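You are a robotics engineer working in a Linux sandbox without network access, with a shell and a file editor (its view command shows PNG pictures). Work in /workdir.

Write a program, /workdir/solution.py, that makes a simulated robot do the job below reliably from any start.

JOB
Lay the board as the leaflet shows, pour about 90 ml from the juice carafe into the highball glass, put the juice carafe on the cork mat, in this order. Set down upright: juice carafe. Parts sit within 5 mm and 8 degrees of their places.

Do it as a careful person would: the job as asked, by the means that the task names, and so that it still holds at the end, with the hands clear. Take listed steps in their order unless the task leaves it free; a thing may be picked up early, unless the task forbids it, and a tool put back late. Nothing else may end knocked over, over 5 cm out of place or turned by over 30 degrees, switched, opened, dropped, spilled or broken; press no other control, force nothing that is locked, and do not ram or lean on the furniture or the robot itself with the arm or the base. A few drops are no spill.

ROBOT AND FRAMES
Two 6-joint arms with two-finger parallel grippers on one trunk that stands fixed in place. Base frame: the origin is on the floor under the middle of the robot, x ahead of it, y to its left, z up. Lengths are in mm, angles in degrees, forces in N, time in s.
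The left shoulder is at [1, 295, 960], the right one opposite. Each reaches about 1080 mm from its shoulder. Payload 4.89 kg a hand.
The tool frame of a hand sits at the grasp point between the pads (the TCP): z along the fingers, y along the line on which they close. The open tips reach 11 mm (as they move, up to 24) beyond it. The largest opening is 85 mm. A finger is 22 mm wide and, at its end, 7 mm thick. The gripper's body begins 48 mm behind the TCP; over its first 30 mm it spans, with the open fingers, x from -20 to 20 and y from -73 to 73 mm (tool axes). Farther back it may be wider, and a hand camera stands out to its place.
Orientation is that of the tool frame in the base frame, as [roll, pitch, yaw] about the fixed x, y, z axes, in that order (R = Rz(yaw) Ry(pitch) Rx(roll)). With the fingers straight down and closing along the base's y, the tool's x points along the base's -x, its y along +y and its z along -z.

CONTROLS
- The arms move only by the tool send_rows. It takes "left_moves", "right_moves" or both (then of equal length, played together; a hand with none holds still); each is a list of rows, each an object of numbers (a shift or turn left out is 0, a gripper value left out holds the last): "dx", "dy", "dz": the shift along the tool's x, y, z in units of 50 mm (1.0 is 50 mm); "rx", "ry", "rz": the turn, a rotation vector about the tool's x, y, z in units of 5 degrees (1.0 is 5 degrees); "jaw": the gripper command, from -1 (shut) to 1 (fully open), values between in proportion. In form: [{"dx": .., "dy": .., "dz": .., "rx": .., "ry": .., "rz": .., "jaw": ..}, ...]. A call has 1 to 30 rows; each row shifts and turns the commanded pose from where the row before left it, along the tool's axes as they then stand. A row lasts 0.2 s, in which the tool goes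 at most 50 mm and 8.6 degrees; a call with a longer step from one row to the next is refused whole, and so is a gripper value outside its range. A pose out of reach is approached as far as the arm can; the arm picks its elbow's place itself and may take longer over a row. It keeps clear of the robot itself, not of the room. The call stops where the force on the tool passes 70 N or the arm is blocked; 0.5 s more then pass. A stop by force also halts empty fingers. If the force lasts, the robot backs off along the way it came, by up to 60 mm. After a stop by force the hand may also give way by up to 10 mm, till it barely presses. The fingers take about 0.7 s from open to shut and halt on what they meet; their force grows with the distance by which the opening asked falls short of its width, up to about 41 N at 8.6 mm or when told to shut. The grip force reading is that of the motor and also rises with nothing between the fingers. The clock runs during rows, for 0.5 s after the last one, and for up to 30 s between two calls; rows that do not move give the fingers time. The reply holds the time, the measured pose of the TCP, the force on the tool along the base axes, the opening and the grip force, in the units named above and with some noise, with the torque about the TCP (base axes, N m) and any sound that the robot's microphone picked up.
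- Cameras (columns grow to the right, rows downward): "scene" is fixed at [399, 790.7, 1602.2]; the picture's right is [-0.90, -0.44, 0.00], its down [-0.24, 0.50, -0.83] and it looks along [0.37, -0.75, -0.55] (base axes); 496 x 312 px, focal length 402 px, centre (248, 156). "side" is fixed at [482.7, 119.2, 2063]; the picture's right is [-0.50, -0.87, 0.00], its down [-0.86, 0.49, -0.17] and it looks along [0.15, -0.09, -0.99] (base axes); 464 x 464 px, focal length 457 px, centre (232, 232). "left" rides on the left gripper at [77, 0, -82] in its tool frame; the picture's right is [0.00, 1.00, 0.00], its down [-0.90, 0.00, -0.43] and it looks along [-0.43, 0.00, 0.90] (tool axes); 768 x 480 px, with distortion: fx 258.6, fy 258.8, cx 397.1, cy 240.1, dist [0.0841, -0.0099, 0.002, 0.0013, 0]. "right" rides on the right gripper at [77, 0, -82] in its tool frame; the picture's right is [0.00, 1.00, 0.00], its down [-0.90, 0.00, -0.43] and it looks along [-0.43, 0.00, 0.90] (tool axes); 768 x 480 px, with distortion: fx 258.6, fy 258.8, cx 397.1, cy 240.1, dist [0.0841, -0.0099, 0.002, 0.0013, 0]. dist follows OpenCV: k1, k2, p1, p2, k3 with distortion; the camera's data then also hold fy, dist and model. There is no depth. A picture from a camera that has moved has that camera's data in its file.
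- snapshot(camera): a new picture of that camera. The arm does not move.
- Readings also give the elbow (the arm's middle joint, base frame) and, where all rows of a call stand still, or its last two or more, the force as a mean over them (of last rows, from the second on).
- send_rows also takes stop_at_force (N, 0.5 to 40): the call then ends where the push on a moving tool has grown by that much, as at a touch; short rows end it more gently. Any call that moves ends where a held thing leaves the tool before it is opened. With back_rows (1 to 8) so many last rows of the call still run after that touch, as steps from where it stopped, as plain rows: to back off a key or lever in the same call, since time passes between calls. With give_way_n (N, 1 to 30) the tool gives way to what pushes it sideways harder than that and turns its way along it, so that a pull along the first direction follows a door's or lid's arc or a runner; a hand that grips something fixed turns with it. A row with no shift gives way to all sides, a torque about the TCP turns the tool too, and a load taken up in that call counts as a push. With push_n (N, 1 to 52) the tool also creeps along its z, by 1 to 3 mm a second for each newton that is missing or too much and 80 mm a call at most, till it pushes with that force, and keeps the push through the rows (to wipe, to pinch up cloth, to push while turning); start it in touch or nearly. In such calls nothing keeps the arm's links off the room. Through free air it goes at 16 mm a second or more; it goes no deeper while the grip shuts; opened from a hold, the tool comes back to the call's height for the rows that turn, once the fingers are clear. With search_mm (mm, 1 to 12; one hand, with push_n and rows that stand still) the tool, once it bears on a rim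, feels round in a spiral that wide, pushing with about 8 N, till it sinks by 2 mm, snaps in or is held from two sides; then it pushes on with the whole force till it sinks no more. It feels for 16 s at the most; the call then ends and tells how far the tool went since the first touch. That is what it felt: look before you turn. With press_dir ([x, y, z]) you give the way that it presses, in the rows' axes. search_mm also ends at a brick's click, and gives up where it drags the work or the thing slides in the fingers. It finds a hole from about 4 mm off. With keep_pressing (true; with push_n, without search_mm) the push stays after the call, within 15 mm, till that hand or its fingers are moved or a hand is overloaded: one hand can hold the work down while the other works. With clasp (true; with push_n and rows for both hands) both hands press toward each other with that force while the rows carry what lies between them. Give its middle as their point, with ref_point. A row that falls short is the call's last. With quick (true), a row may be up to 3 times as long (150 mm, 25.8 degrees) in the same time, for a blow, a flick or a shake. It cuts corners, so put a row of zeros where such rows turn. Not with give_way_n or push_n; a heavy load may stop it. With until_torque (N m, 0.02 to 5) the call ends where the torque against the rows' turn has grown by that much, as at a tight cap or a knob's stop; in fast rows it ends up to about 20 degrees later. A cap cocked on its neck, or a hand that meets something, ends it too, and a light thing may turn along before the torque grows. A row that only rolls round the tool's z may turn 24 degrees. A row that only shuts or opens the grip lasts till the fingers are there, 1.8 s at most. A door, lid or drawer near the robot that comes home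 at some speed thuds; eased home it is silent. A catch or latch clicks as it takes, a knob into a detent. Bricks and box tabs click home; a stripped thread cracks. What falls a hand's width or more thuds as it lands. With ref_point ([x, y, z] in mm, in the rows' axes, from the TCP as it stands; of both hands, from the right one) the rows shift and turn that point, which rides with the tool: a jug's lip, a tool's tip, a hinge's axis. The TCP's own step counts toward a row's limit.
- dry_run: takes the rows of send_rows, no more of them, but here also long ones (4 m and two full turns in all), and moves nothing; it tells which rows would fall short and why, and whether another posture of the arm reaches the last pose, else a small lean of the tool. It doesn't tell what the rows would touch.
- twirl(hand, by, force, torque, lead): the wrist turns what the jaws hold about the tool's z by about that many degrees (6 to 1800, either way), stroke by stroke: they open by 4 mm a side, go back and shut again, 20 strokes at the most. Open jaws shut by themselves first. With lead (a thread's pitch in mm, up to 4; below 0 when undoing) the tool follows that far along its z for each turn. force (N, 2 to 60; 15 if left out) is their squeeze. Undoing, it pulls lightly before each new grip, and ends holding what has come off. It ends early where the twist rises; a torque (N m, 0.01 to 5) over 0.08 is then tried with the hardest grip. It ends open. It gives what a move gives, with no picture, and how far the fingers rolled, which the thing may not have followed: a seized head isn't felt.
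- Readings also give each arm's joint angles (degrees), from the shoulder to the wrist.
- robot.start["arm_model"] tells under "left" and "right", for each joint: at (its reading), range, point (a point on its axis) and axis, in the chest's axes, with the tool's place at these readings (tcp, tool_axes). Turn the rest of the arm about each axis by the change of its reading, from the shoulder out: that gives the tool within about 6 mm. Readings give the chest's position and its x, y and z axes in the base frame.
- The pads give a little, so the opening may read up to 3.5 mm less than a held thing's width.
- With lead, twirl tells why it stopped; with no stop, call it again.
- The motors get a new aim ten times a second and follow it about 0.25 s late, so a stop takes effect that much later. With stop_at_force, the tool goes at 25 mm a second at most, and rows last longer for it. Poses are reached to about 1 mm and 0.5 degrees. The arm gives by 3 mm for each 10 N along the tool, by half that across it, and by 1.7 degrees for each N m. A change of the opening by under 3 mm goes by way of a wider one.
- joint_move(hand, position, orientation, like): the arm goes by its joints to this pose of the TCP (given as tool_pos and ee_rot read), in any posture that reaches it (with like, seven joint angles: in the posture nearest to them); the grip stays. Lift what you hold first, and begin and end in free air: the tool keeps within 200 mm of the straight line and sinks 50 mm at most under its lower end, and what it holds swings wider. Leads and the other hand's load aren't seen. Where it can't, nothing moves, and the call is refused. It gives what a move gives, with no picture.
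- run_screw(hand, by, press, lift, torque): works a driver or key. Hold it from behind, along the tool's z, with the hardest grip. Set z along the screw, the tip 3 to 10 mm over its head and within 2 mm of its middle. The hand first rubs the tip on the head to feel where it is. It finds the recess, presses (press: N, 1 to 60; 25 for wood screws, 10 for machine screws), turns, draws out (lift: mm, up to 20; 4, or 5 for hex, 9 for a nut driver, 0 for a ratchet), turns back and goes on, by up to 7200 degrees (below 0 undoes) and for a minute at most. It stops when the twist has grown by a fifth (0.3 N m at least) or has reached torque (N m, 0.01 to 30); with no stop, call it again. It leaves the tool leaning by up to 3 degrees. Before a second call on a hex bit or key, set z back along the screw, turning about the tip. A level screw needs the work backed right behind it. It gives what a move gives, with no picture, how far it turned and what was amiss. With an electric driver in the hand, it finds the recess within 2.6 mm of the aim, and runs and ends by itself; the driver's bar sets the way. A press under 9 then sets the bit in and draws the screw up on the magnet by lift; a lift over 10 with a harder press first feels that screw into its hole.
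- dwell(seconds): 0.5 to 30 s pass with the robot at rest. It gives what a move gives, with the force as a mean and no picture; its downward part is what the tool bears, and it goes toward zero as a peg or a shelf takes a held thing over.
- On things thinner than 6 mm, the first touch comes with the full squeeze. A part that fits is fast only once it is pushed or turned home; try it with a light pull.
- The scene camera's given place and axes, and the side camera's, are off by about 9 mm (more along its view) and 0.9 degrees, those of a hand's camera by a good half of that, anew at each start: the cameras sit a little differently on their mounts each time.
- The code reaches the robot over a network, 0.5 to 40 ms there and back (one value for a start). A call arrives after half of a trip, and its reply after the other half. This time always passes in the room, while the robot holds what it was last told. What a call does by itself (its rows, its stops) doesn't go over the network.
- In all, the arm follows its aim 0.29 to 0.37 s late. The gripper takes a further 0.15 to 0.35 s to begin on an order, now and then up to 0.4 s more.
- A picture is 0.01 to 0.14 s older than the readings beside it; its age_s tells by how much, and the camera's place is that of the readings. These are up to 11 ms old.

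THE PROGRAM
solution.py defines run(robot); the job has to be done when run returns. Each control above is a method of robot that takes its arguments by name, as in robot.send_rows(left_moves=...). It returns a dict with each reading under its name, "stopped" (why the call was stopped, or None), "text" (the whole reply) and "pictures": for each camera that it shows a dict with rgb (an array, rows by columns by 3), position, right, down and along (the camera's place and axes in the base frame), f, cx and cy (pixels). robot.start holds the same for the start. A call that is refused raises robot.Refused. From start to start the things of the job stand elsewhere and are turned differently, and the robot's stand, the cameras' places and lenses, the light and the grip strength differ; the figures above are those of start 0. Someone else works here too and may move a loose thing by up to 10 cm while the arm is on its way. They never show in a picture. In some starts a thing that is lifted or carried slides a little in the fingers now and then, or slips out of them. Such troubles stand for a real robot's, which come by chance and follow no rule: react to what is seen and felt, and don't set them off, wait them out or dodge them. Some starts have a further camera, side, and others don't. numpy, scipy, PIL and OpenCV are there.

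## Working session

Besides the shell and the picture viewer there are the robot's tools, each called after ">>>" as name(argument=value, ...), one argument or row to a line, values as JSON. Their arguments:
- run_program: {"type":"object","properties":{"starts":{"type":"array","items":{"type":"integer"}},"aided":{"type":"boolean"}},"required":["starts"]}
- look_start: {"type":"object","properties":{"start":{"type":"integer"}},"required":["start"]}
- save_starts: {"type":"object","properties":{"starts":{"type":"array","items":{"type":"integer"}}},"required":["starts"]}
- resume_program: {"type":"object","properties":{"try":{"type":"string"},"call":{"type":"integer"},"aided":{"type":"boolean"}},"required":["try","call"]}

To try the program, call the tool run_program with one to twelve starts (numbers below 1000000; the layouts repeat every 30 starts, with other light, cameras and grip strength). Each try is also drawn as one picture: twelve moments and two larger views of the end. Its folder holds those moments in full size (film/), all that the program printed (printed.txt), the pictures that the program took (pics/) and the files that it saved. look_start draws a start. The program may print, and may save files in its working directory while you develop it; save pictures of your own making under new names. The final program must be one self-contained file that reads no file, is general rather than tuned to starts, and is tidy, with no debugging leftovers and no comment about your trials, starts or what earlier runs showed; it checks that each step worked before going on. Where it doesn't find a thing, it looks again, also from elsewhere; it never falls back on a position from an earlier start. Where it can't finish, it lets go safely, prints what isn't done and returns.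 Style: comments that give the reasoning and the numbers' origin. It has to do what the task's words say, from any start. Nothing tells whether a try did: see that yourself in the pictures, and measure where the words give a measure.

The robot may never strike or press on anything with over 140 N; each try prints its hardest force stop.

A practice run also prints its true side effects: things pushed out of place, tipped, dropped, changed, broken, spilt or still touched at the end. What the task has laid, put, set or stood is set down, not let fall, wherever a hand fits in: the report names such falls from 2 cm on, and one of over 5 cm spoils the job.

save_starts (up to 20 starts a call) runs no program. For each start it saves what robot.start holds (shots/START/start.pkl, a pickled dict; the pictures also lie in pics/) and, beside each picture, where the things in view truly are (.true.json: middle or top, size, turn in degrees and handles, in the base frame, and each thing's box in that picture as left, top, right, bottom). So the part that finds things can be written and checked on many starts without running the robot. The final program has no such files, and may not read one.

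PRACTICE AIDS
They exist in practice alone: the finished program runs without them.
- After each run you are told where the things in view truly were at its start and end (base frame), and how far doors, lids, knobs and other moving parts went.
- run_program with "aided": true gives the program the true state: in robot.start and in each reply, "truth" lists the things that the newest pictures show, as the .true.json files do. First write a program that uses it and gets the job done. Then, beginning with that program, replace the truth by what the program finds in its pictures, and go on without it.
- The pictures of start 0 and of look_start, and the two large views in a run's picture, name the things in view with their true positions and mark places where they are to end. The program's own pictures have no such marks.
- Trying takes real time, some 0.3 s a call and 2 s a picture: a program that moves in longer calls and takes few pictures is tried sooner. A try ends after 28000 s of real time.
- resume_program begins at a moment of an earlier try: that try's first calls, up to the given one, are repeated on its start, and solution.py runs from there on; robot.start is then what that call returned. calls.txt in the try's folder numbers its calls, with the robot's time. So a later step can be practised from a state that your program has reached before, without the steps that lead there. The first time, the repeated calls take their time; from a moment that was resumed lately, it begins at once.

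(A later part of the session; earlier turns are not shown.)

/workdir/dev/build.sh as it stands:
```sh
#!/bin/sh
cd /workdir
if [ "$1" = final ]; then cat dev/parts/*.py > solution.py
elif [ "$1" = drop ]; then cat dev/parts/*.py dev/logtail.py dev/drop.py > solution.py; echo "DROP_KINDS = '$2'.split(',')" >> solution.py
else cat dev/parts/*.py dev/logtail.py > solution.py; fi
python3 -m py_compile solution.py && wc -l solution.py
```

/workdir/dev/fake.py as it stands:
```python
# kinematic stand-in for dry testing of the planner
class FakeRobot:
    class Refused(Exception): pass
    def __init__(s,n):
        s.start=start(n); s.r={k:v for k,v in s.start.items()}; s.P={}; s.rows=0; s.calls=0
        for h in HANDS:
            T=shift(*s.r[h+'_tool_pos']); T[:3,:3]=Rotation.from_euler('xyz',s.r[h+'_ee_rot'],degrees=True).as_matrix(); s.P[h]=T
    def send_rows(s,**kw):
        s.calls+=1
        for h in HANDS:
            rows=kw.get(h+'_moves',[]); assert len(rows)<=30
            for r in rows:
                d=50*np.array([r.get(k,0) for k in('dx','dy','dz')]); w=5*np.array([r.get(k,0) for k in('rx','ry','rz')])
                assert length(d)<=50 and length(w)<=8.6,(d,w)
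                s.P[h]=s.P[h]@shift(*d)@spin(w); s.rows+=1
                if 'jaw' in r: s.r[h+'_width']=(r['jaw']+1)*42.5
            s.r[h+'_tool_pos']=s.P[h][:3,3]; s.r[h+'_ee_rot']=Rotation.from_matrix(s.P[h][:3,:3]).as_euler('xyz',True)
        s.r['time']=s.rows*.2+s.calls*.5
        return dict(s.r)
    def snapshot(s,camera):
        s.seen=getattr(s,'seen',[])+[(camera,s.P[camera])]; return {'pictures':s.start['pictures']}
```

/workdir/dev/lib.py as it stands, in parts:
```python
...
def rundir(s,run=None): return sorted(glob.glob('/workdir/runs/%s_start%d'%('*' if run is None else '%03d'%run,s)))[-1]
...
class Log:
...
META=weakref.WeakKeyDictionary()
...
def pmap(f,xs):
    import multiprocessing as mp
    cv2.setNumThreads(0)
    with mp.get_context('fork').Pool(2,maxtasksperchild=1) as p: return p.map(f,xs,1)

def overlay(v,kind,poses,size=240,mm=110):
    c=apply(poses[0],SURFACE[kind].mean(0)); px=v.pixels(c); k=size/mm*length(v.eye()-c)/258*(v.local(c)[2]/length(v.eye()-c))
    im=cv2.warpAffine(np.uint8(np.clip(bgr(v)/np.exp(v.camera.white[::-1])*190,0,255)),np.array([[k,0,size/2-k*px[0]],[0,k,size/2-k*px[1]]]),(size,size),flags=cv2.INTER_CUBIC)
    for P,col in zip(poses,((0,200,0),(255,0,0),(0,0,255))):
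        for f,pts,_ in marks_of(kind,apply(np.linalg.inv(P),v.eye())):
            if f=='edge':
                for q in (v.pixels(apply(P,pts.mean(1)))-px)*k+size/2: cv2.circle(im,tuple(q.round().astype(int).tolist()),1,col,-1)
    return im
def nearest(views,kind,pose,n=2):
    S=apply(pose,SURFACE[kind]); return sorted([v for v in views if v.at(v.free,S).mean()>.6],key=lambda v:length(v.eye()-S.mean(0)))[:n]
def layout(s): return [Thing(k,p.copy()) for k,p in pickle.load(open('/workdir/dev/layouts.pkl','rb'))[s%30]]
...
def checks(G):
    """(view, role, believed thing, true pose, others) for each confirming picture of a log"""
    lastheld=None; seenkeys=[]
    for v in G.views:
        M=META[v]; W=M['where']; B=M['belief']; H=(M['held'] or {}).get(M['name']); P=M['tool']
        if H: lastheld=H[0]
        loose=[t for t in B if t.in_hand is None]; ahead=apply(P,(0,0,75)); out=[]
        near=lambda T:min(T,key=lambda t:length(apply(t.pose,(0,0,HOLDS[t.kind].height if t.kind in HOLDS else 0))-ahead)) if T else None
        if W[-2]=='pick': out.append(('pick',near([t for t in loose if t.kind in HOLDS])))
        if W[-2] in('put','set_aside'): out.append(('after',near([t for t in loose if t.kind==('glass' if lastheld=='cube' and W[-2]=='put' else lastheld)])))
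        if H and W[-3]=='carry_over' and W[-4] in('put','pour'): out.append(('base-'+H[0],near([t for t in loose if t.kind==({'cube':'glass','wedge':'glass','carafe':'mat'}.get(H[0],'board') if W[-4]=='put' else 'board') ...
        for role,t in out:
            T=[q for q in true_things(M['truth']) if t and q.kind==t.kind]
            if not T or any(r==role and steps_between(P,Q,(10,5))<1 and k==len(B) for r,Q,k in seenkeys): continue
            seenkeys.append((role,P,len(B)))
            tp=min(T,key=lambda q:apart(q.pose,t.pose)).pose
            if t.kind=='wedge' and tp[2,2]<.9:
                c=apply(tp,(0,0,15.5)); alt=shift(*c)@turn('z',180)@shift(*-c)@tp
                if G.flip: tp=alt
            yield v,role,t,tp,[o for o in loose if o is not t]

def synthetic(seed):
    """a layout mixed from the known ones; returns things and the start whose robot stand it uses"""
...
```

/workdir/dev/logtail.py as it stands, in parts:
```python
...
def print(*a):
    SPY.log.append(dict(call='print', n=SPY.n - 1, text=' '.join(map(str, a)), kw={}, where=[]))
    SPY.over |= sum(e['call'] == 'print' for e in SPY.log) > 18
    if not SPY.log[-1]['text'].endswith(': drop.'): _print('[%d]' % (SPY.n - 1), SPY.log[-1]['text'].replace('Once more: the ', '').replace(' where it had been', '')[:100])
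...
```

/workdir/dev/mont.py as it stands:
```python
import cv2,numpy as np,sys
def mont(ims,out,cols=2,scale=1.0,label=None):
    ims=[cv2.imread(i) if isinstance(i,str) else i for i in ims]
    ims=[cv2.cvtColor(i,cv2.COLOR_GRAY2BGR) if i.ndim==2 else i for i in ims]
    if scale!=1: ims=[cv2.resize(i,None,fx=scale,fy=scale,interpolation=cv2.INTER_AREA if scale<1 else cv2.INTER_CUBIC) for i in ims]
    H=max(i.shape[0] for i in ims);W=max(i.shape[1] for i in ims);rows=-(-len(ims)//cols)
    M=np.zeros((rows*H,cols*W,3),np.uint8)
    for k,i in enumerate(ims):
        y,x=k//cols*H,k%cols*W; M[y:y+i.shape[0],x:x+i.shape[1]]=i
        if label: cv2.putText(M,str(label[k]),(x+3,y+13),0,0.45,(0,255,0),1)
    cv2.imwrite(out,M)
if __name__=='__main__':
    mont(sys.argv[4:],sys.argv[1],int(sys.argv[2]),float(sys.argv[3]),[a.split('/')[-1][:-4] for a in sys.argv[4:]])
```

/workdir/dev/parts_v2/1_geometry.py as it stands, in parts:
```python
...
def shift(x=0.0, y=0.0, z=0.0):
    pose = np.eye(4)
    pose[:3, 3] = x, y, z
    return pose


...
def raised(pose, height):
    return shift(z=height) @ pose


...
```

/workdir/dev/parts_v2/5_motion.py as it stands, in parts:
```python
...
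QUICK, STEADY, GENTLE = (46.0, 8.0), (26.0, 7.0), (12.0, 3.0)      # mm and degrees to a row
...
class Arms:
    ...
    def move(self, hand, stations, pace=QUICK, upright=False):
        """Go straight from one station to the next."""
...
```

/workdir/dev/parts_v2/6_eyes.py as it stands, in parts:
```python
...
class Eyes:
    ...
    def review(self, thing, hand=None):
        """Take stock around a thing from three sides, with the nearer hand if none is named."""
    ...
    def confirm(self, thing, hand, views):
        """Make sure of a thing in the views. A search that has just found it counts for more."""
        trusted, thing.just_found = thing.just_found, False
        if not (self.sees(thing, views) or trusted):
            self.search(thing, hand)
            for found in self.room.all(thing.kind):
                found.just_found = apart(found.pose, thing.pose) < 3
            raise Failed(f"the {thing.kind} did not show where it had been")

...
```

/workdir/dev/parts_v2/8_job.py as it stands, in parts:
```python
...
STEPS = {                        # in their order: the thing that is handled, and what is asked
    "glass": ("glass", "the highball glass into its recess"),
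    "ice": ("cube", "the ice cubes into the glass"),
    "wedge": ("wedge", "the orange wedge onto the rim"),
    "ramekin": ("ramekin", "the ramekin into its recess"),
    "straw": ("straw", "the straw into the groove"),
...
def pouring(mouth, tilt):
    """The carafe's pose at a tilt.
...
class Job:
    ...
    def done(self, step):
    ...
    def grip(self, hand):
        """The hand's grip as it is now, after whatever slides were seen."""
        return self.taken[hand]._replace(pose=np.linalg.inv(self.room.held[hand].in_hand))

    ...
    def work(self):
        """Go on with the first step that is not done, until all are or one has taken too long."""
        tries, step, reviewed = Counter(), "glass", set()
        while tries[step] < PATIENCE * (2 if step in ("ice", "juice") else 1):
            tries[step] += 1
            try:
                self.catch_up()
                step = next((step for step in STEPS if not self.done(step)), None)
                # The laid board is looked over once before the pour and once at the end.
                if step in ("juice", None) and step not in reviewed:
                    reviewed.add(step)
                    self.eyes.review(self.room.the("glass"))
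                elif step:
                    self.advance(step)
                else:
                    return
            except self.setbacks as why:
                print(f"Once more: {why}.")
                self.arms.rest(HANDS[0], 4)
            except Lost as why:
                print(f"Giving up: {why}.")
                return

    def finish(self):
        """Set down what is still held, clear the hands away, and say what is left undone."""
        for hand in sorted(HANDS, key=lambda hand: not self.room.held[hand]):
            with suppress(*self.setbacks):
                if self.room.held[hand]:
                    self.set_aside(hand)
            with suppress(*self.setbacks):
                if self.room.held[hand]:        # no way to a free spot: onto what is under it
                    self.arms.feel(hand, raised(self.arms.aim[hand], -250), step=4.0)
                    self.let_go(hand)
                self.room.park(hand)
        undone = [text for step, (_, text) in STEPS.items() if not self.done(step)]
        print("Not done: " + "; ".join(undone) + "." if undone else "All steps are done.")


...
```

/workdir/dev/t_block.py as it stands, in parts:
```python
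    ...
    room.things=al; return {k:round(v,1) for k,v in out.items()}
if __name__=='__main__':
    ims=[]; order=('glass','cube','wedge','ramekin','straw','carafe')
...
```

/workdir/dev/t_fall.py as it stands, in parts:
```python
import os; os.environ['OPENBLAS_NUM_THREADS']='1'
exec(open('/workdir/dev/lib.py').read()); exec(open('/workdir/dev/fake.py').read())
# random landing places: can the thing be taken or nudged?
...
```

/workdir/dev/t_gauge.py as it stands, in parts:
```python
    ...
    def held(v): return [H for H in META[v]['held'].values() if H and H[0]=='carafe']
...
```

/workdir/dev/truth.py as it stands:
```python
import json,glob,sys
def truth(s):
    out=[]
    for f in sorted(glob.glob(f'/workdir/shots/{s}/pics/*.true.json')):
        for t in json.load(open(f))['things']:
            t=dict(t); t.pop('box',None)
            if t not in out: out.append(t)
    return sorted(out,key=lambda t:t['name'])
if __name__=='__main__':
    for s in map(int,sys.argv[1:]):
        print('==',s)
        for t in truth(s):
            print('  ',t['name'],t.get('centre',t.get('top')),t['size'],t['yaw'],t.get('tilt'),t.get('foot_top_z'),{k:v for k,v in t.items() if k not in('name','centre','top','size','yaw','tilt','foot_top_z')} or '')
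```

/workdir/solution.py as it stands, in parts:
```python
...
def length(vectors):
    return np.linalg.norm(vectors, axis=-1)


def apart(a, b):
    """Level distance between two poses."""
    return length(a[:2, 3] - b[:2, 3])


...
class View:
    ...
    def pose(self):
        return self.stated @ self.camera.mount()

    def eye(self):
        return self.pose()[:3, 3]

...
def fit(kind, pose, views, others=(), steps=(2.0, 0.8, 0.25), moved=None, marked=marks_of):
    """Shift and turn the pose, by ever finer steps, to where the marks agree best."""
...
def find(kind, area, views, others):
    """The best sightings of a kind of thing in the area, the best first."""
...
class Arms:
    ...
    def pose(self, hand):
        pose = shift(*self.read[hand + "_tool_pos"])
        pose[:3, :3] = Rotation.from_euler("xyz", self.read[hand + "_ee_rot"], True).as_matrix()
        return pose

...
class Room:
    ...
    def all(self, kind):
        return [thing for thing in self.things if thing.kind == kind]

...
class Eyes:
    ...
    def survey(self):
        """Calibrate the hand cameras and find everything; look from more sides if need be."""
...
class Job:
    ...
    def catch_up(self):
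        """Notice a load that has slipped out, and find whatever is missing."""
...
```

View /workdir/v/show_a.png

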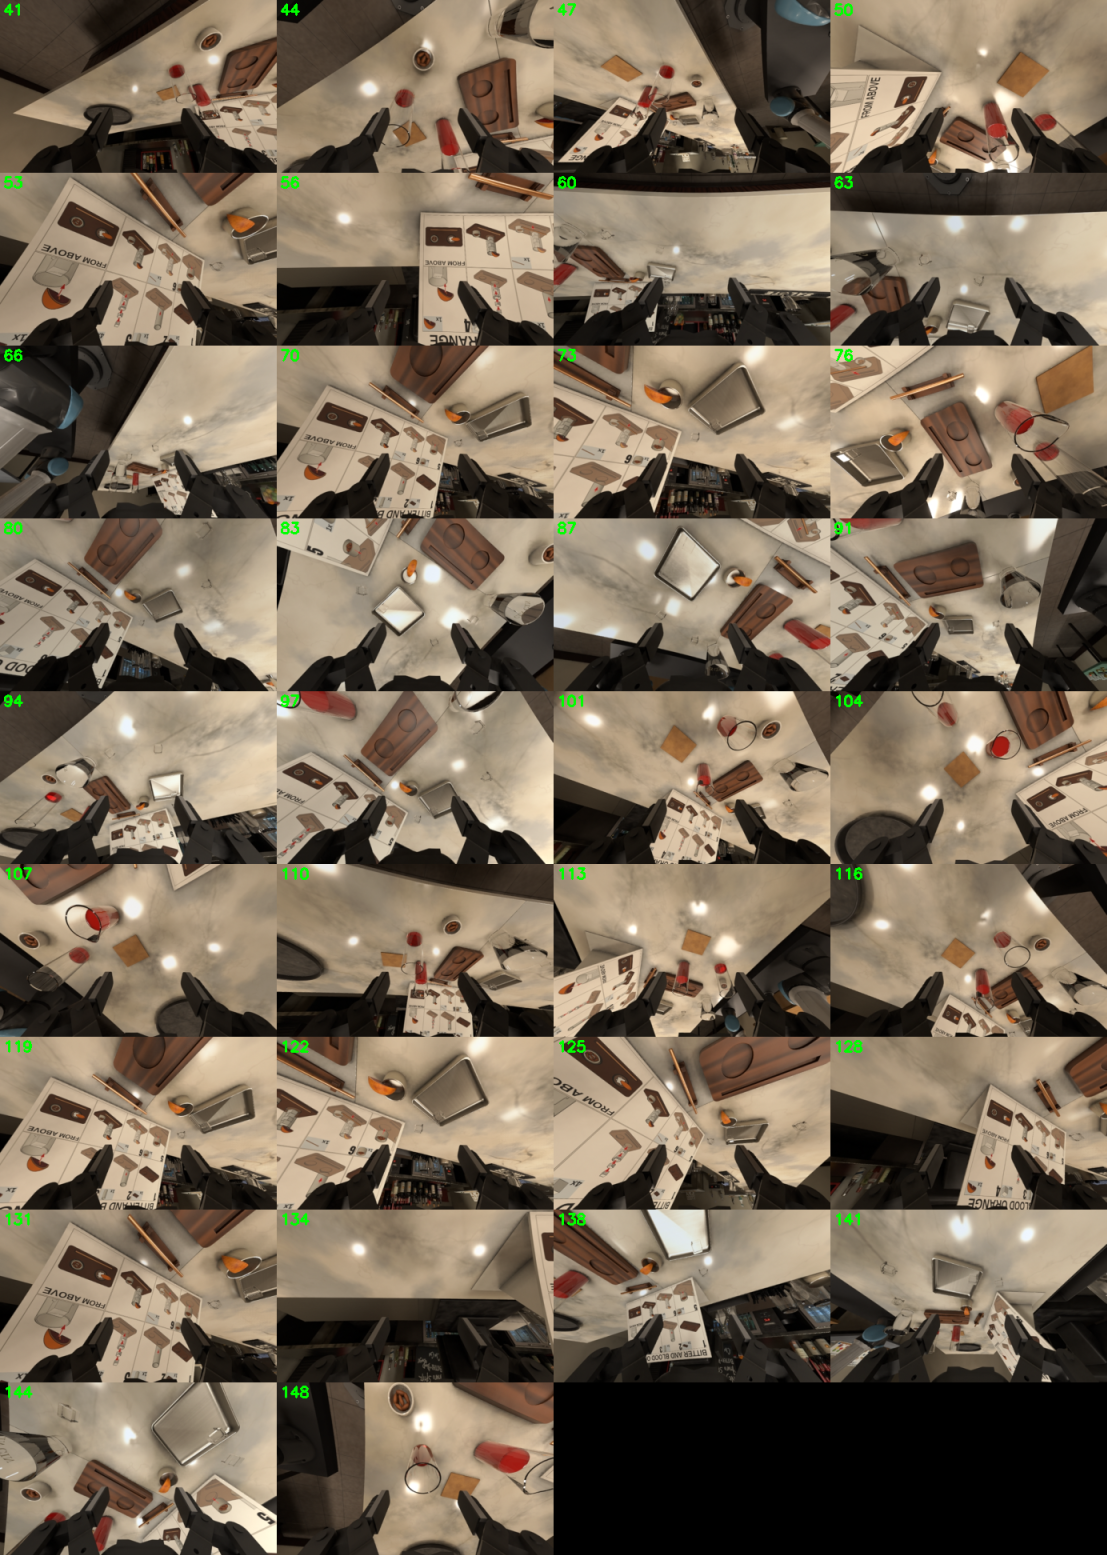

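View /workdir/v/show_b.png

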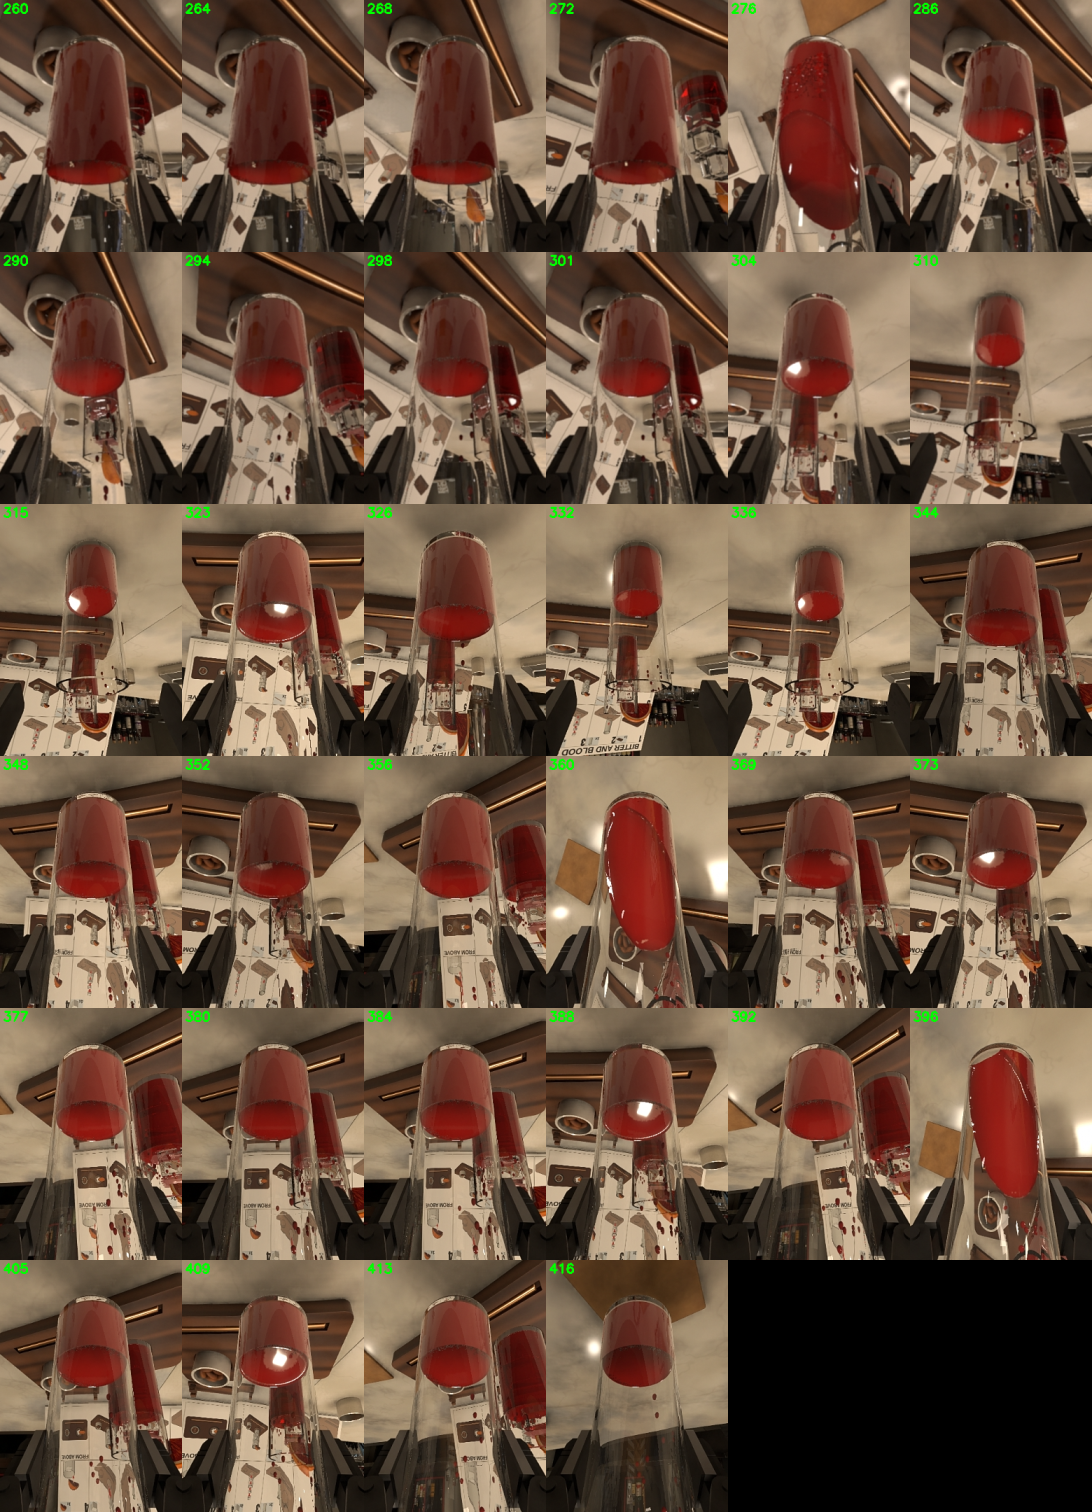

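View /workdir/v/show.png

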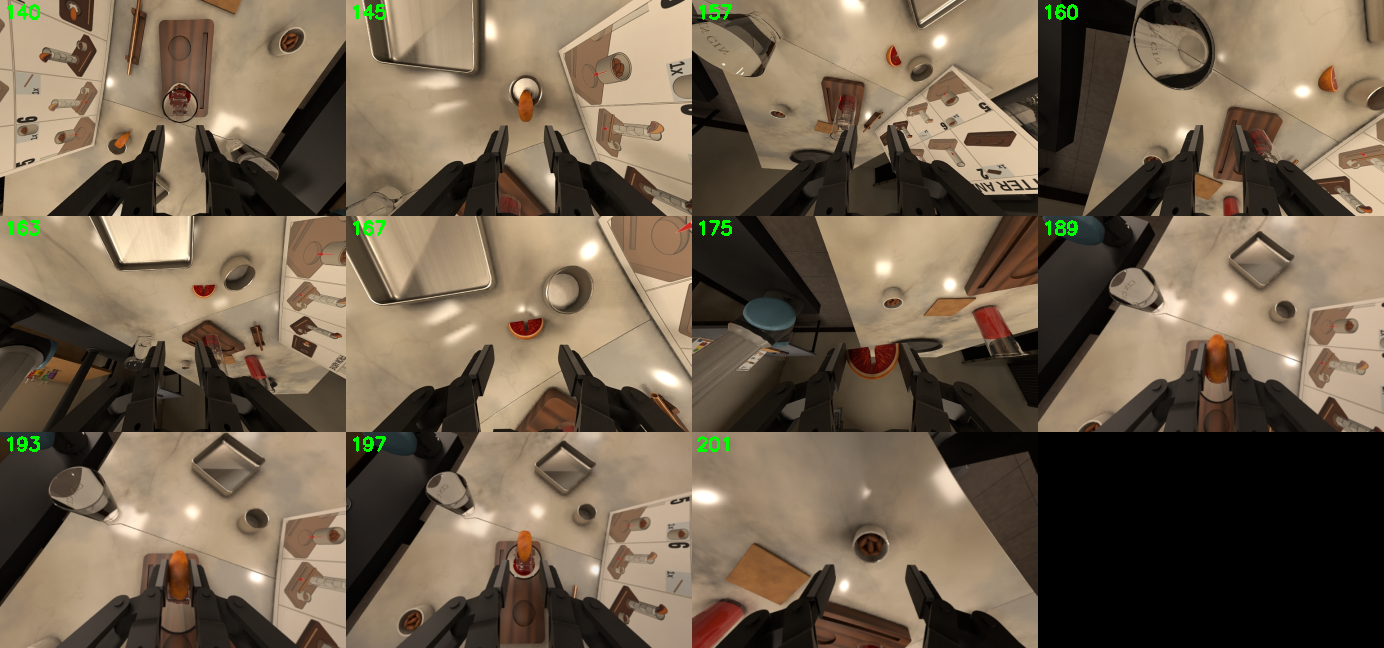

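```bash
cd /workdir; python3 - <<'E'
import glob,re
out=[]
for d in sorted(glob.glob('runs/0*')):
    r=int(d[5:8])
    if r<20: continue
    try: C=[int(l.split()[0]) for l in open(d+'/calls.txt') if 'snapshot' in l]
    except: continue
    k=next((i for i in range(len(C)-1) if C[i+1]-C[i]>=7),None)
    out.append('%s:%s'%(d[5:].replace('_start','/'),k))
print(' '.join(out))
E
cat dev/resume.py; ls dev
```

```text
020/143:15 021/242:15 021/244:15 021/246:15 021/251:15 021/253:15 021/256:15 021/259:15 021/263:15 021/264:15 021/265:18 021/266:15 021/267:15 022/270:12 022/271:15 022/273:12 022/276:12 022/278:12 022/289:12 022/293:12 022/297:12 023/300:12 023/302:12 023/305:12 023/307:12 023/309:12 023/310:12 023/312:18 023/314:12 024/315:12 024/316:15 024/317:12 024/318:36 024/319:12 024/320:12 025/315:12 025/317:12 025/319:12 025/320:12 026/330:12 026/331:12 026/332:12 026/333:15 026/334:12 026/335:12 026/336:12 026/337:12 026/338:12 026/339:12 027/340:12 027/341:12 027/342:18 027/343:15 027/344:12 027/345:12 027/346:15 027/347:12 027/348:12 027/349:12 028/350:12 028/351:18 028/352:12 028/353:12 028/354:12 028/355:12 028/356:12 028/357:12 028/358:12 028/359:12 029/345:12 029/351:12 029/355:12 031/351:12 032/351:12 033/351:12 034/351:12 035/351:12 036/351:12 037/351:12 038/357:12 039/127:12 039/305:12 039/351:12 039/355:12 039/75:12 039/78:12 040/351:12 041/133:18 041/263:15 041/344:12 041/351:12 041/355:12 041/357:12 041/75:12 042/360:12 042/361:12 042/362:18 042/363:12 042/364:12 042/365:12 042/366:12 042/367:12 042/368:15 042/369:12 043/361:12 043/364:12 044/370:12 044/371:12 044/372:45 044/373:15 044/374:12 044/375:12 044/376:12 044/377:12 044/378:12 044/379:12

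# ======== development only: go on from a resumed moment
_run3 = run
def run(robot):
    st = _pickle.load(open('/workdir/shots/%d/start.pkl' % RESUME[0], 'rb'))
    class R:
        start = st; Refused = robot.Refused
        def __getattr__(s, n): return getattr(robot, n)
    init = Job.__init__
    def init2(s, r):
        init(s, r); s.arms.rest('left', 1); s.arms.aim = {h: s.arms.pose(h) for h in HANDS}
        s.eyes.expected['cube'] = RESUME[1]
        for h in HANDS:
            if s.arms.aim[h][2, 3] < 1150: s.arms.move(h, [raised(s.arms.aim[h], 1150 - s.arms.aim[h][2, 3])], STEADY)
    Job.__init__ = init2
    _run3(R())
base0.py
build.sh
crop.py
drop.py
e1.py
ed.py
endcheck.py
endpics.py
fake.py
final_v1.py
final_v2.py
inhand.py
layouts.pkl
layouts.py
leaf.py
lib.py
logtail.py
m6.pkl
mont.py
parts
parts_ctx5
parts_ctx6
parts_ctx7
parts_upgrip
parts_v1
parts_v2
pics.py
prune.py
resume.py
show.py
showlog.py
t_block.py
t_car.py
t_carfit.py
t_close.py
t_conf.py
t_cube.py
t_cubefalse.py
t_edge.py
t_fall.py
t_find.py
t_gauge.py
t_hand.py
t_inhand2.py
t_inhand3.py
t_level.py
t_lying.py
t_moves.py
t_plan.py
t_plan_carafe.py
t_prof.py
t_roll.py
t_sees.py
t_side.py
t_straw.py
t_survey.py
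t_swing.py
t_tips.py
t_track.py
t_up.py
t_wedge.py
t_why.py
trace.py
truth.py
vis0.py
x_grip.py
x_grip2.py
x_grip3.py
x_palm.py
```

```bash
cd /workdir; cat > dev/only_survey.py <<'E'

# ======== development only: stop after the survey
def _work(s):
    s.catch_up(); print('found', Counter(t.kind for t in s.room.things)['cube'], len(s.room.things))
Job.work = _work
Job.finish = lambda s: None
E
dev/build.sh; cat dev/only_survey.py >> solution.py; cat dev/t_cube.py; ls runs/023_start312 runs/041_start133 | head -20; ls runs/*/log.pkl | wc -l
```

```text
2254 solution.py
exec(open('/workdir/dev/lib.py').read())
def one(d):
    G=Log(d); first=[v for v in G.views if v not in G.survey]
    B=[t for t in (META[first[0]]['belief'] if first and META[first[0]]['belief'] else G.things) if t.kind!='cube']
    B+=[t for t in G.things if t.kind=='wedge' and not any(b.kind=='wedge' for b in B)]
    T=[t for t in G.things if t.kind=='cube']; S=find('cube',G.area,G.survey[:12],B); keep=[]
    for s in S:
        if all(apart(s.pose,k.pose)>25 for k in keep): keep.append(s)
    tr=[max([s.score for s in keep if apart(s.pose,t.pose)<5],default=0) for t in T]
    fa=[s for s in keep if min(apart(s.pose,t.pose) for t in T)>=5][:2]
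    ims=[]
    for t,x in zip(T,tr):
        if x<.2: ims+=[overlay(v,'cube',[t.pose],200,110) for v in nearest(G.survey,'cube',t.pose,2)]
    for s in fa:
        if s.score>.17: ims+=[overlay(v,'cube',[s.pose]*3,200,110) for v in nearest(G.survey,'cube',s.pose,2)]
    return '%s n%d true %s false %s'%(d[-2:],len(G.survey),['%.2f'%x+(' %s fit %.2f'%(t.pose[:3,3].round(),fit('cube',t.pose,G.survey,B).score) if x<.2 else '') for x,t in zip(tr,T)],['%.2f'%s.score+(' %s'%s.pose[:3,3].round() if s.score>.17 else '') for s in fa]),ims
R=pmap(one,sorted(sum([glob.glob('/workdir/runs/%s*'%a) for a in sys.argv[1:]],[])))
for r,_ in R: print(r.replace("'",''))
ims=sum([i for _,i in R],[])
while len(ims)%8: ims.append(0*ims[0])
if ims: cv2.imwrite('/workdir/v/a.png',np.vstack([np.hstack(ims[i:i+8]) for i in range(0,len(ims),8)]))
runs/023_start312:
calls.txt
film
film.png
log.pkl
pics
printed.txt
solution.py

runs/041_start133:
cal.pkl
calls.txt
film
film.png
log.pkl
pics
printed.txt
solution.py
127
```

>>> run_program(
  starts=[372,342,12],
  aided=true,
)

```text
start 372: the program ran to its end; ended at 109 s after 48 calls; force stops 0; side effects: none; picture: runs/046_start372/film.png
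truly, at the start (base frame, mm): serving board middle [704.0, -60.0, 956.0], turned 174.0 degrees; highball glass middle [561.0, -276.0, 1017.0], turned 143.0 degrees; large ice cube middle [596.0, 268.0, 959.0], turned 150.0 degrees; large ice cube middle [847.0, 238.0, 963.0], turned -101.0 degrees; large ice cube middle [938.0, 216.0, 959.0], turned 104.0 degrees; large ice cube middle [521.0, 103.0, 959.0], turned 92.0 degrees; notched orange wedge middle [818.0, 59.0, 983.0], turned -86.0 degrees; almond ramekin middle [487.0, -169.0, 962.0], turned 138.0 degrees; copper straw middle [879.0, -82.0, 965.0], turned -104.0 degrees; juice carafe middle [731.0, -222.0, 1018.0], turned -9.0 degrees; cork mat top [720.0, -360.0, 950.0], turned -90.0 degrees; rocks glass middle [510.0, 10.0, 1002.0], turned -79.0 degrees
truly, at the end (base frame, mm): serving board middle [704.0, -60.0, 956.0], turned 174.0 degrees; highball glass middle [561.0, -276.0, 1017.0], turned 143.0 degrees; large ice cube middle [596.0, 268.0, 959.0], turned 150.0 degrees; large ice cube middle [847.0, 238.0, 963.0], turned -101.0 degrees; large ice cube middle [938.0, 216.0, 959.0], turned 104.0 degrees; large ice cube middle [521.0, 103.0, 959.0], turned 92.0 degrees; notched orange wedge middle [818.0, 59.0, 983.0], turned -86.0 degrees; almond ramekin middle [487.0, -169.0, 962.0], turned 138.0 degrees; copper straw middle [879.0, -82.0, 965.0], turned -104.0 degrees; juice carafe middle [731.0, -222.0, 1018.0], turned -9.0 degrees; cork mat top [720.0, -360.0, 950.0], turned -90.0 degrees; ice pan middle [786.0, 224.0, 958.0], turned -107.0 degrees; garnish cup middle [816.0, 83.0, 965.0], turned -86.0 degrees; drink leaflet middle [1031.0, -53.0, 1078.0], turned -93.0 degrees; short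 straw middle [1206.0, 375.0, 893.0], turned -75.0 degrees; short straw middle [1208.0, 383.0, 892.0], turned -73.0 degrees
[48] found 4 16
real 161 cpu 72 sim 109 calls 49

start 342: the program ran to its end; ended at 111 s after 48 calls; force stops 0; side effects: none; picture: runs/046_start342/film.png
truly, at the start (base frame, mm): serving board middle [704.0, -60.0, 956.0], turned 174.0 degrees; highball glass middle [561.0, -276.0, 1017.0], turned 143.0 degrees; large ice cube middle [596.0, 268.0, 959.0], turned 150.0 degrees; large ice cube middle [847.0, 238.0, 963.0], turned -101.0 degrees; large ice cube middle [938.0, 215.0, 959.0], turned 104.0 degrees; large ice cube middle [521.0, 103.0, 959.0], turned 92.0 degrees; notched orange wedge middle [818.0, 58.0, 983.0], turned -86.0 degrees; almond ramekin middle [487.0, -169.0, 962.0], turned 138.0 degrees; copper straw middle [879.0, -83.0, 965.0], turned -104.0 degrees; juice carafe middle [731.0, -222.0, 1018.0], turned -9.0 degrees; cork mat top [720.0, -360.0, 950.0], turned -90.0 degrees; rocks glass middle [510.0, 10.0, 1002.0], turned -79.0 degrees
truly, at the end (base frame, mm): serving board middle [704.0, -60.0, 956.0], turned 174.0 degrees; highball glass middle [561.0, -276.0, 1017.0], turned 143.0 degrees; large ice cube middle [596.0, 268.0, 959.0], turned 150.0 degrees; large ice cube middle [847.0, 238.0, 963.0], turned -101.0 degrees; large ice cube middle [938.0, 215.0, 959.0], turned 104.0 degrees; large ice cube middle [521.0, 103.0, 959.0], turned 92.0 degrees; notched orange wedge middle [818.0, 58.0, 983.0], turned -86.0 degrees; almond ramekin middle [487.0, -169.0, 962.0], turned 138.0 degrees; copper straw middle [879.0, -83.0, 965.0], turned -104.0 degrees; juice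 carafe middle [731.0, -222.0, 1018.0], turned -9.0 degrees; cork mat top [720.0, -360.0, 950.0], turned -90.0 degrees; ice pan middle [787.0, 224.0, 958.0], turned -107.0 degrees; garnish cup middle [816.0, 83.0, 965.0], turned -86.0 degrees; drink leaflet middle [1031.0, -53.0, 1078.0], turned -93.0 degrees
[48] found 4 16
real 159 cpu 70 sim 110 calls 49

start 12: the program ran to its end; ended at 106 s after 48 calls; force stops 0; side effects: none; picture: runs/046_start12/film.png
truly, at the start (base frame, mm): serving board middle [704.0, -60.0, 956.0], turned 174.0 degrees; highball glass middle [561.0, -276.0, 1017.0], turned 143.0 degrees; large ice cube middle [596.0, 268.0, 959.0], turned 150.0 degrees; large ice cube middle [847.0, 238.0, 963.0], turned -101.0 degrees; large ice cube middle [938.0, 215.0, 959.0], turned 104.0 degrees; large ice cube middle [521.0, 103.0, 959.0], turned 92.0 degrees; notched orange wedge middle [818.0, 58.0, 983.0], turned -86.0 degrees; almond ramekin middle [487.0, -169.0, 962.0], turned 138.0 degrees; copper straw middle [879.0, -83.0, 965.0], turned -104.0 degrees; juice carafe middle [731.0, -222.0, 1018.0], turned -9.0 degrees; cork mat top [720.0, -360.0, 950.0], turned -90.0 degrees
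truly, at the end (base frame, mm): serving board middle [704.0, -60.0, 956.0], turned 174.0 degrees; highball glass middle [561.0, -276.0, 1017.0], turned 143.0 degrees; large ice cube middle [596.0, 268.0, 959.0], turned 150.0 degrees; large ice cube middle [847.0, 238.0, 963.0], turned -101.0 degrees; large ice cube middle [938.0, 215.0, 959.0], turned 104.0 degrees; large ice cube middle [521.0, 103.0, 959.0], turned 92.0 degrees; notched orange wedge middle [818.0, 58.0, 983.0], turned -86.0 degrees; almond ramekin middle [487.0, -169.0, 962.0], turned 138.0 degrees; copper straw middle [879.0, -83.0, 965.0], turned -104.0 degrees; juice carafe middle [731.0, -222.0, 1018.0], turned -9.0 degrees; cork mat top [720.0, -360.0, 950.0], turned -90.0 degrees; garnish cup middle [816.0, 83.0, 965.0], turned -86.0 degrees; ice pan middle [787.0, 224.0, 958.0], turned -107.0 degrees; rocks glass middle [510.0, 10.0, 1002.0], turned -79.0 degrees; straw rest middle [879.0, -83.0, 955.0], turned -104.0 degrees; drink leaflet middle [1031.0, -53.0, 1078.0], turned -93.0 degrees
[48] found 4 16
real 158 cpu 74 sim 106 calls 49
```

```bash
cd /workdir; cp dev/final_v2.py solution.py; cat > dev/t_faint.py <<'E'
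import os; os.environ['OPENBLAS_NUM_THREADS']='1'
exec(open('/workdir/dev/lib.py').read())
def one(d):
    G=Log(d); first=[v for v in G.views if v not in G.survey]
    B=[t for t in (META[first[0]]['belief'] if first and META[first[0]]['belief'] else G.things) if t.kind!='cube']
    T=[t for t in G.things if t.kind=='cube']; V=G.survey[:12]; S=find('cube',G.area,V,B); keep=[]
    for s in S:
        if all(apart(s.pose,k.pose)>25 for k in keep): keep.append(s)
    out=d[-12:]+' '+' '.join('%s%.2f(%d,%d)'%('*'*int(min(apart(s.pose,t.pose) for t in T)<5),s.score,*s.pose[:2,3]) for s in keep[:9]); ims=[]
    for t in T:
        if max([s.score for s in keep if apart(s.pose,t.pose)<5],default=0)<.18:
            out+='\n   missed %s fit %.2f per view '%(t.pose[:3,3].round(),fit('cube',t.pose,V,B,(.3,)).score)+' '.join('%.2f/%.1f/%d'%(s.score,s.seen,length(v.eye()-t.pose[:3,3])) for v in G.views[:18] for s in [fit('cube',t.pose,[v],B,(.3,))] if s.seen>0)
            ims+=[overlay(v,'cube',[t.pose],200,110) for v in nearest(V,'cube',t.pose,3)+nearest(G.views[12:18],'cube',t.pose,3)]
    return out,ims
R=pmap(one,[rundir(s,r) for r,s in eval(sys.argv[1])])
for r,_ in R: print(r)
ims=sum([i for _,i in R],[])
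while len(ims)%6: ims.append(0*ims[0])
if ims: cv2.imwrite('/workdir/v/a.png',np.vstack([np.hstack(ims[i:i+6]) for i in range(0,len(ims),6)]))
E
python3 dev/t_faint.py "[(46,372),(46,342),(46,12),(23,312),(41,133),(41,263)]"
```

```text
046_start372 *0.31(521,103) *0.28(595,267) *0.07(942,216) 0.07(1031,-256) 0.06(389,-322) 0.04(883,-10) *0.04(847,237) 0.02(432,416) 0.02(912,208)
   missed [847. 238. 949.] fit 0.11 per view 0.14/0.6/465 0.15/0.6/426 0.01/1.0/318 0.02/0.3/608 0.15/0.5/451 0.03/0.5/779 0.05/0.4/652 0.20/0.6/279 0.31/0.7/293 0.35/0.6/297
   missed [938. 216. 945.] fit 0.36 per view 0.14/1.0/516 0.13/0.4/463 0.45/0.7/328 0.21/1.0/669 0.20/1.0/514 0.10/0.4/611 0.18/1.0/731 0.14/1.0/775 0.34/1.0/328 0.29/1.0/327 0.29/1.0/328
046_start342 *0.40(520,103) *0.37(596,268) *0.37(939,214) *0.06(844,237) 0.05(1025,-256) 0.04(937,188) 0.03(394,-264) 0.03(443,3) 0.03(714,446)
   missed [847. 238. 949.] fit 0.15 per view 0.16/0.6/459 0.12/0.7/441 0.04/1.0/314 0.07/0.4/558 0.21/0.6/366 0.15/0.4/507 0.02/0.4/812 0.06/0.4/642 0.15/0.5/327 0.22/0.5/326 0.21/0.6/326
/046_start12 *0.35(596,268) *0.34(938,214) *0.34(521,102) *0.06(844,238) 0.05(891,-9) 0.05(447,-15) 0.05(1016,-256) 0.04(910,211) 0.04(713,449)
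   missed [847. 238. 949.] fit 0.14 per view 0.20/0.6/452 0.16/0.6/411 0.04/1.0/308 0.09/0.3/571 0.19/0.4/495 0.02/0.5/765 0.04/0.4/637 0.27/0.5/319 0.26/0.6/318 0.30/0.5/320
023_start312 *0.35(595,268) *0.32(521,103) *0.28(939,215) 0.05(389,-301) *0.04(847,237) 0.04(880,-10) 0.03(433,423) 0.03(424,-17) 0.03(572,3)
   missed [847. 238. 949.] fit 0.11 per view 0.14/0.6/458 0.13/0.5/416 0.01/1.0/312 0.02/0.3/601 0.20/0.5/446 0.02/0.5/821 0.04/0.2/683 0.01/0.3/847 0.01/0.3/856 0.14/0.6/328 0.22/0.5/322 0.19/0.6/323
041_start133 *0.39(654,488) *0.37(672,272) *0.22(611,213) 0.13(439,181) *0.12(913,475) 0.03(575,181) 0.03(875,190) 0.03(844,190) 0.02(619,614)
   missed [914. 476. 949.] fit 0.33 per view 0.07/0.5/556 0.40/1.0/379 0.05/0.3/696 0.11/0.5/469 0.04/0.4/902 0.09/0.4/808 0.10/0.3/699 0.25/0.9/331 0.22/0.6/328 0.23/0.6/329
041_start263 *0.38(665,197) *0.37(908,359) *0.36(593,223) *0.15(887,233) 0.04(685,84) 0.04(713,391) 0.03(959,-179) 0.03(857,427) 0.03(422,82)
   missed [884. 232. 945.] fit 0.20 per view 0.20/1.0/475 0.03/1.0/315 0.18/1.0/594 0.14/1.0/510 0.25/1.0/550 0.22/1.0/692 0.13/1.0/746 0.24/1.0/331 0.35/1.0/322 0.41/1.0/317
```

View /workdir/v/a.png

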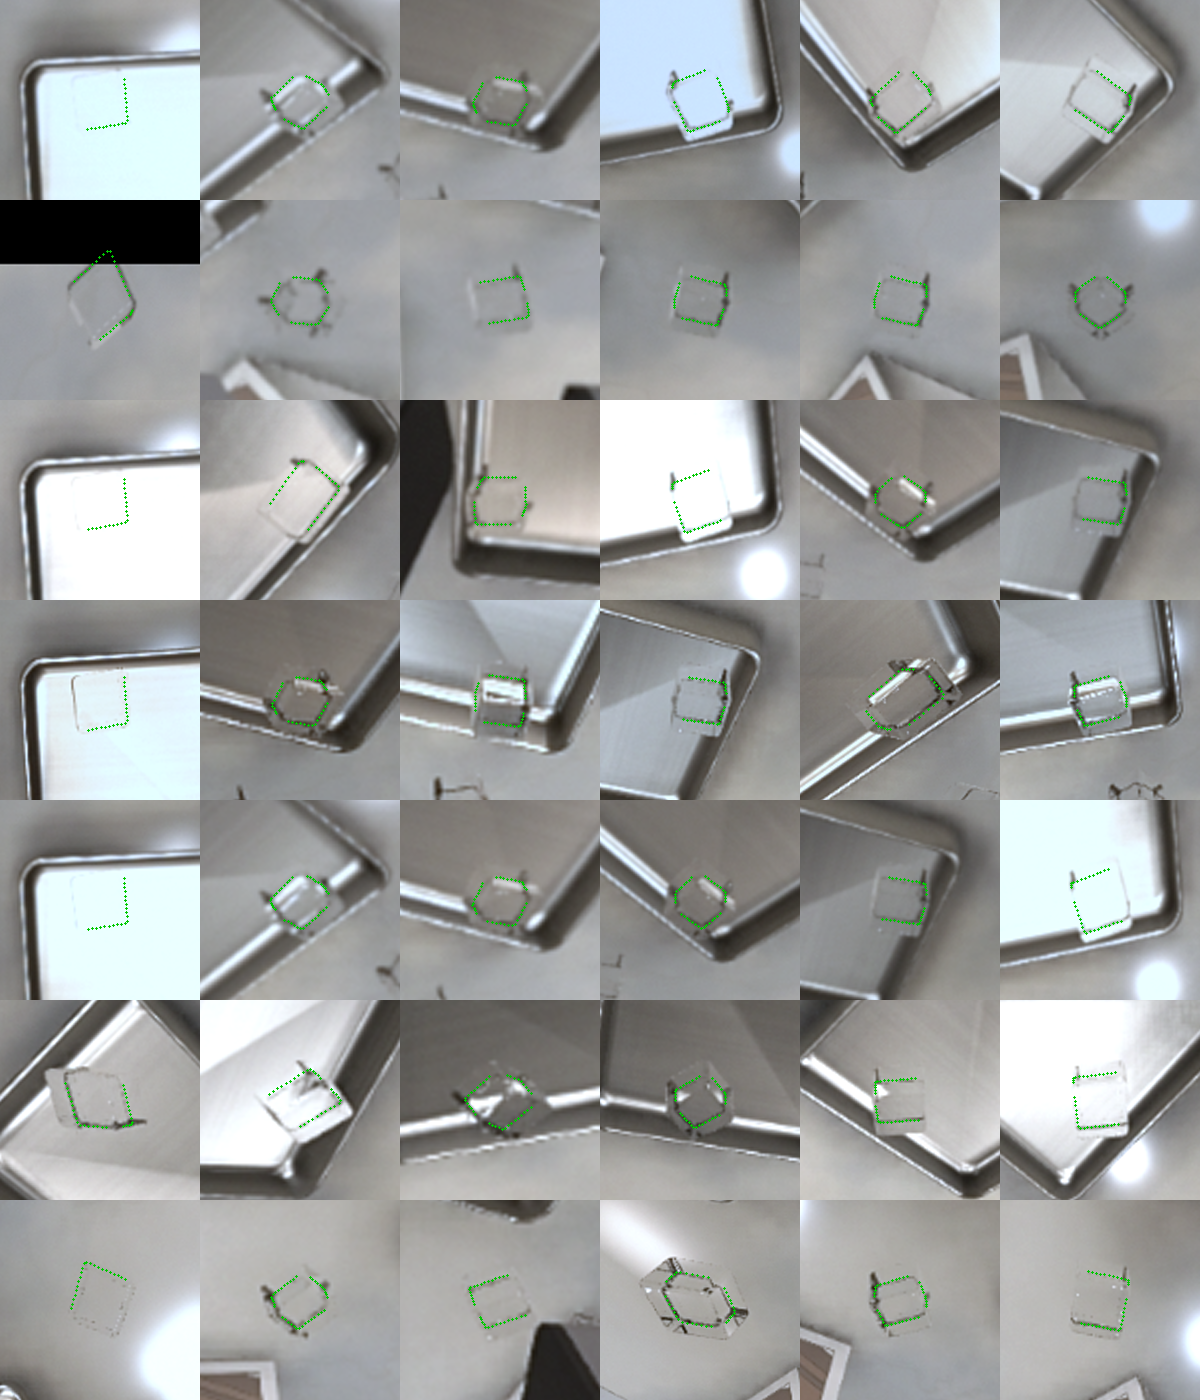

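```bash
cd /workdir; cat > dev/t_full.py <<'E'
# whole job on a kinematic stand-in, with perfect eyes: finds plans that cannot be carried out
import os; os.environ['OPENBLAS_NUM_THREADS']='1'
exec(open('/workdir/dev/lib.py').read()); exec(open('/workdir/dev/fake.py').read())
import traceback,builtins
def setup(s,seed=0,stand=None):
    things,s0=synthetic(s) if s>=1000 else (layout(s),s%30)
    rng=np.random.default_rng(seed*100+s)
    R=FakeRobot(stand or s0); R.r['stopped']=None
    job=Job(R); room=job.room; room.things=things; A=job.eyes.area
    if seed:
        J=shift(*rng.uniform(-12,12,2))
        for t in things: t.pose=J@shift(*rng.uniform(-1,1,2)*(t.kind not in('wedge','cup')))@t.pose
    E=ConvexHull(A[:,:2]).equations; room.bare=A,-(A[:,:2]@E[:,:2].T+E[:,2]).max(1)
    e=job.eyes; e.snap=lambda h:None; e.take_stock=lambda *a:None; e.sees_load=lambda *a:True; e.survey=lambda:None
    e.sees=lambda t,v:rng.random()>float(os.environ.get('DOUBT',.12))
    def search(t,h=None):
        room.things.remove(t)
        try: e.review(t,h)
        finally: room.things.append(t)
    e.search=search; job.holding=lambda *a:True
    feel=job.arms.feel
    def feel2(hand,pose,force=3.,step=1.5):
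        who=traceback.extract_stack()[-2].name; L=room.held[hand]
        if who in('lower','set_aside') and (who=='set_aside' or L.kind!='cube'): feel(hand,raised(pose,12),force,step); return True
        return feel(hand,pose,force,step)
    job.arms.feel=feel2
    def gauge(hand,mouth):
        job.arms.move(hand,[pouring(mouth,0)@job.grip(hand).pose],GENTLE,upright=True)
        job.poured=90. if job.full_level else 0.; job.full_level=91.5
    job.gauge=gauge
    return job
def one(arg):
    global print
    job=setup(*arg) if isinstance(arg,tuple) else setup(arg); out=[]; t0=time.time()
    def print(t):
        if 'did not show' in t or 'Poured' in t or 'All steps' in t: return
        tb=sys.exc_info()[2]; out.append(t.replace('Once more: ','')[:50]+('@'+'>'.join(f.name for f in traceback.extract_tb(tb)[2:]) if tb else ''))
        if len(out)>4: raise KeyboardInterrupt
    try: job.work(); job.finish()
    except KeyboardInterrupt: out.append('STUCK at '+next(s for s in STEPS if not job.done(s)))
    r='%s t%.0f sim%.0f %s'%(arg,time.time()-t0,job.arms.read['time'],dict(Counter(out)) if out else '')
    open('/tmp/full.txt','a').write(r+'\n'); return r,bool(out),time.time()-t0
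if __name__=='__main__' and len(sys.argv)>1:
    open('/tmp/full.txt','w'); R=pmap(one,eval(sys.argv[1]))
    builtins.print('\n'.join(r for r,b,_ in R if b),'\nof',len(R),'troubled',sum(b for _,b,_ in R),'mean cpu %.0f'%np.mean([t for *_,t in R]))
E
time python3 dev/t_full.py "[(11,k,371) for k in range(8)]"; cat /tmp/full.txt
```

```text
(11, 6, 371) t127 sim242 {'the left arm finds no free way.@fetch>pick>go': 5, 'STUCK at straw': 1} 
of 8 troubled 1 mean cpu 36
(11, 0, 371) t22 sim364 
(11, 1, 371) t32 sim413 
(11, 2, 371) t22 sim384 
(11, 3, 371) t21 sim360 
(11, 4, 371) t18 sim365 
(11, 5, 371) t21 sim440 
(11, 7, 371) t23 sim438 
(11, 6, 371) t127 sim242 {'the left arm finds no free way.@fetch>pick>go': 5, 'STUCK at straw': 1}
real	3m9.950s
user	4m45.146s
sys	0m1.099s
```

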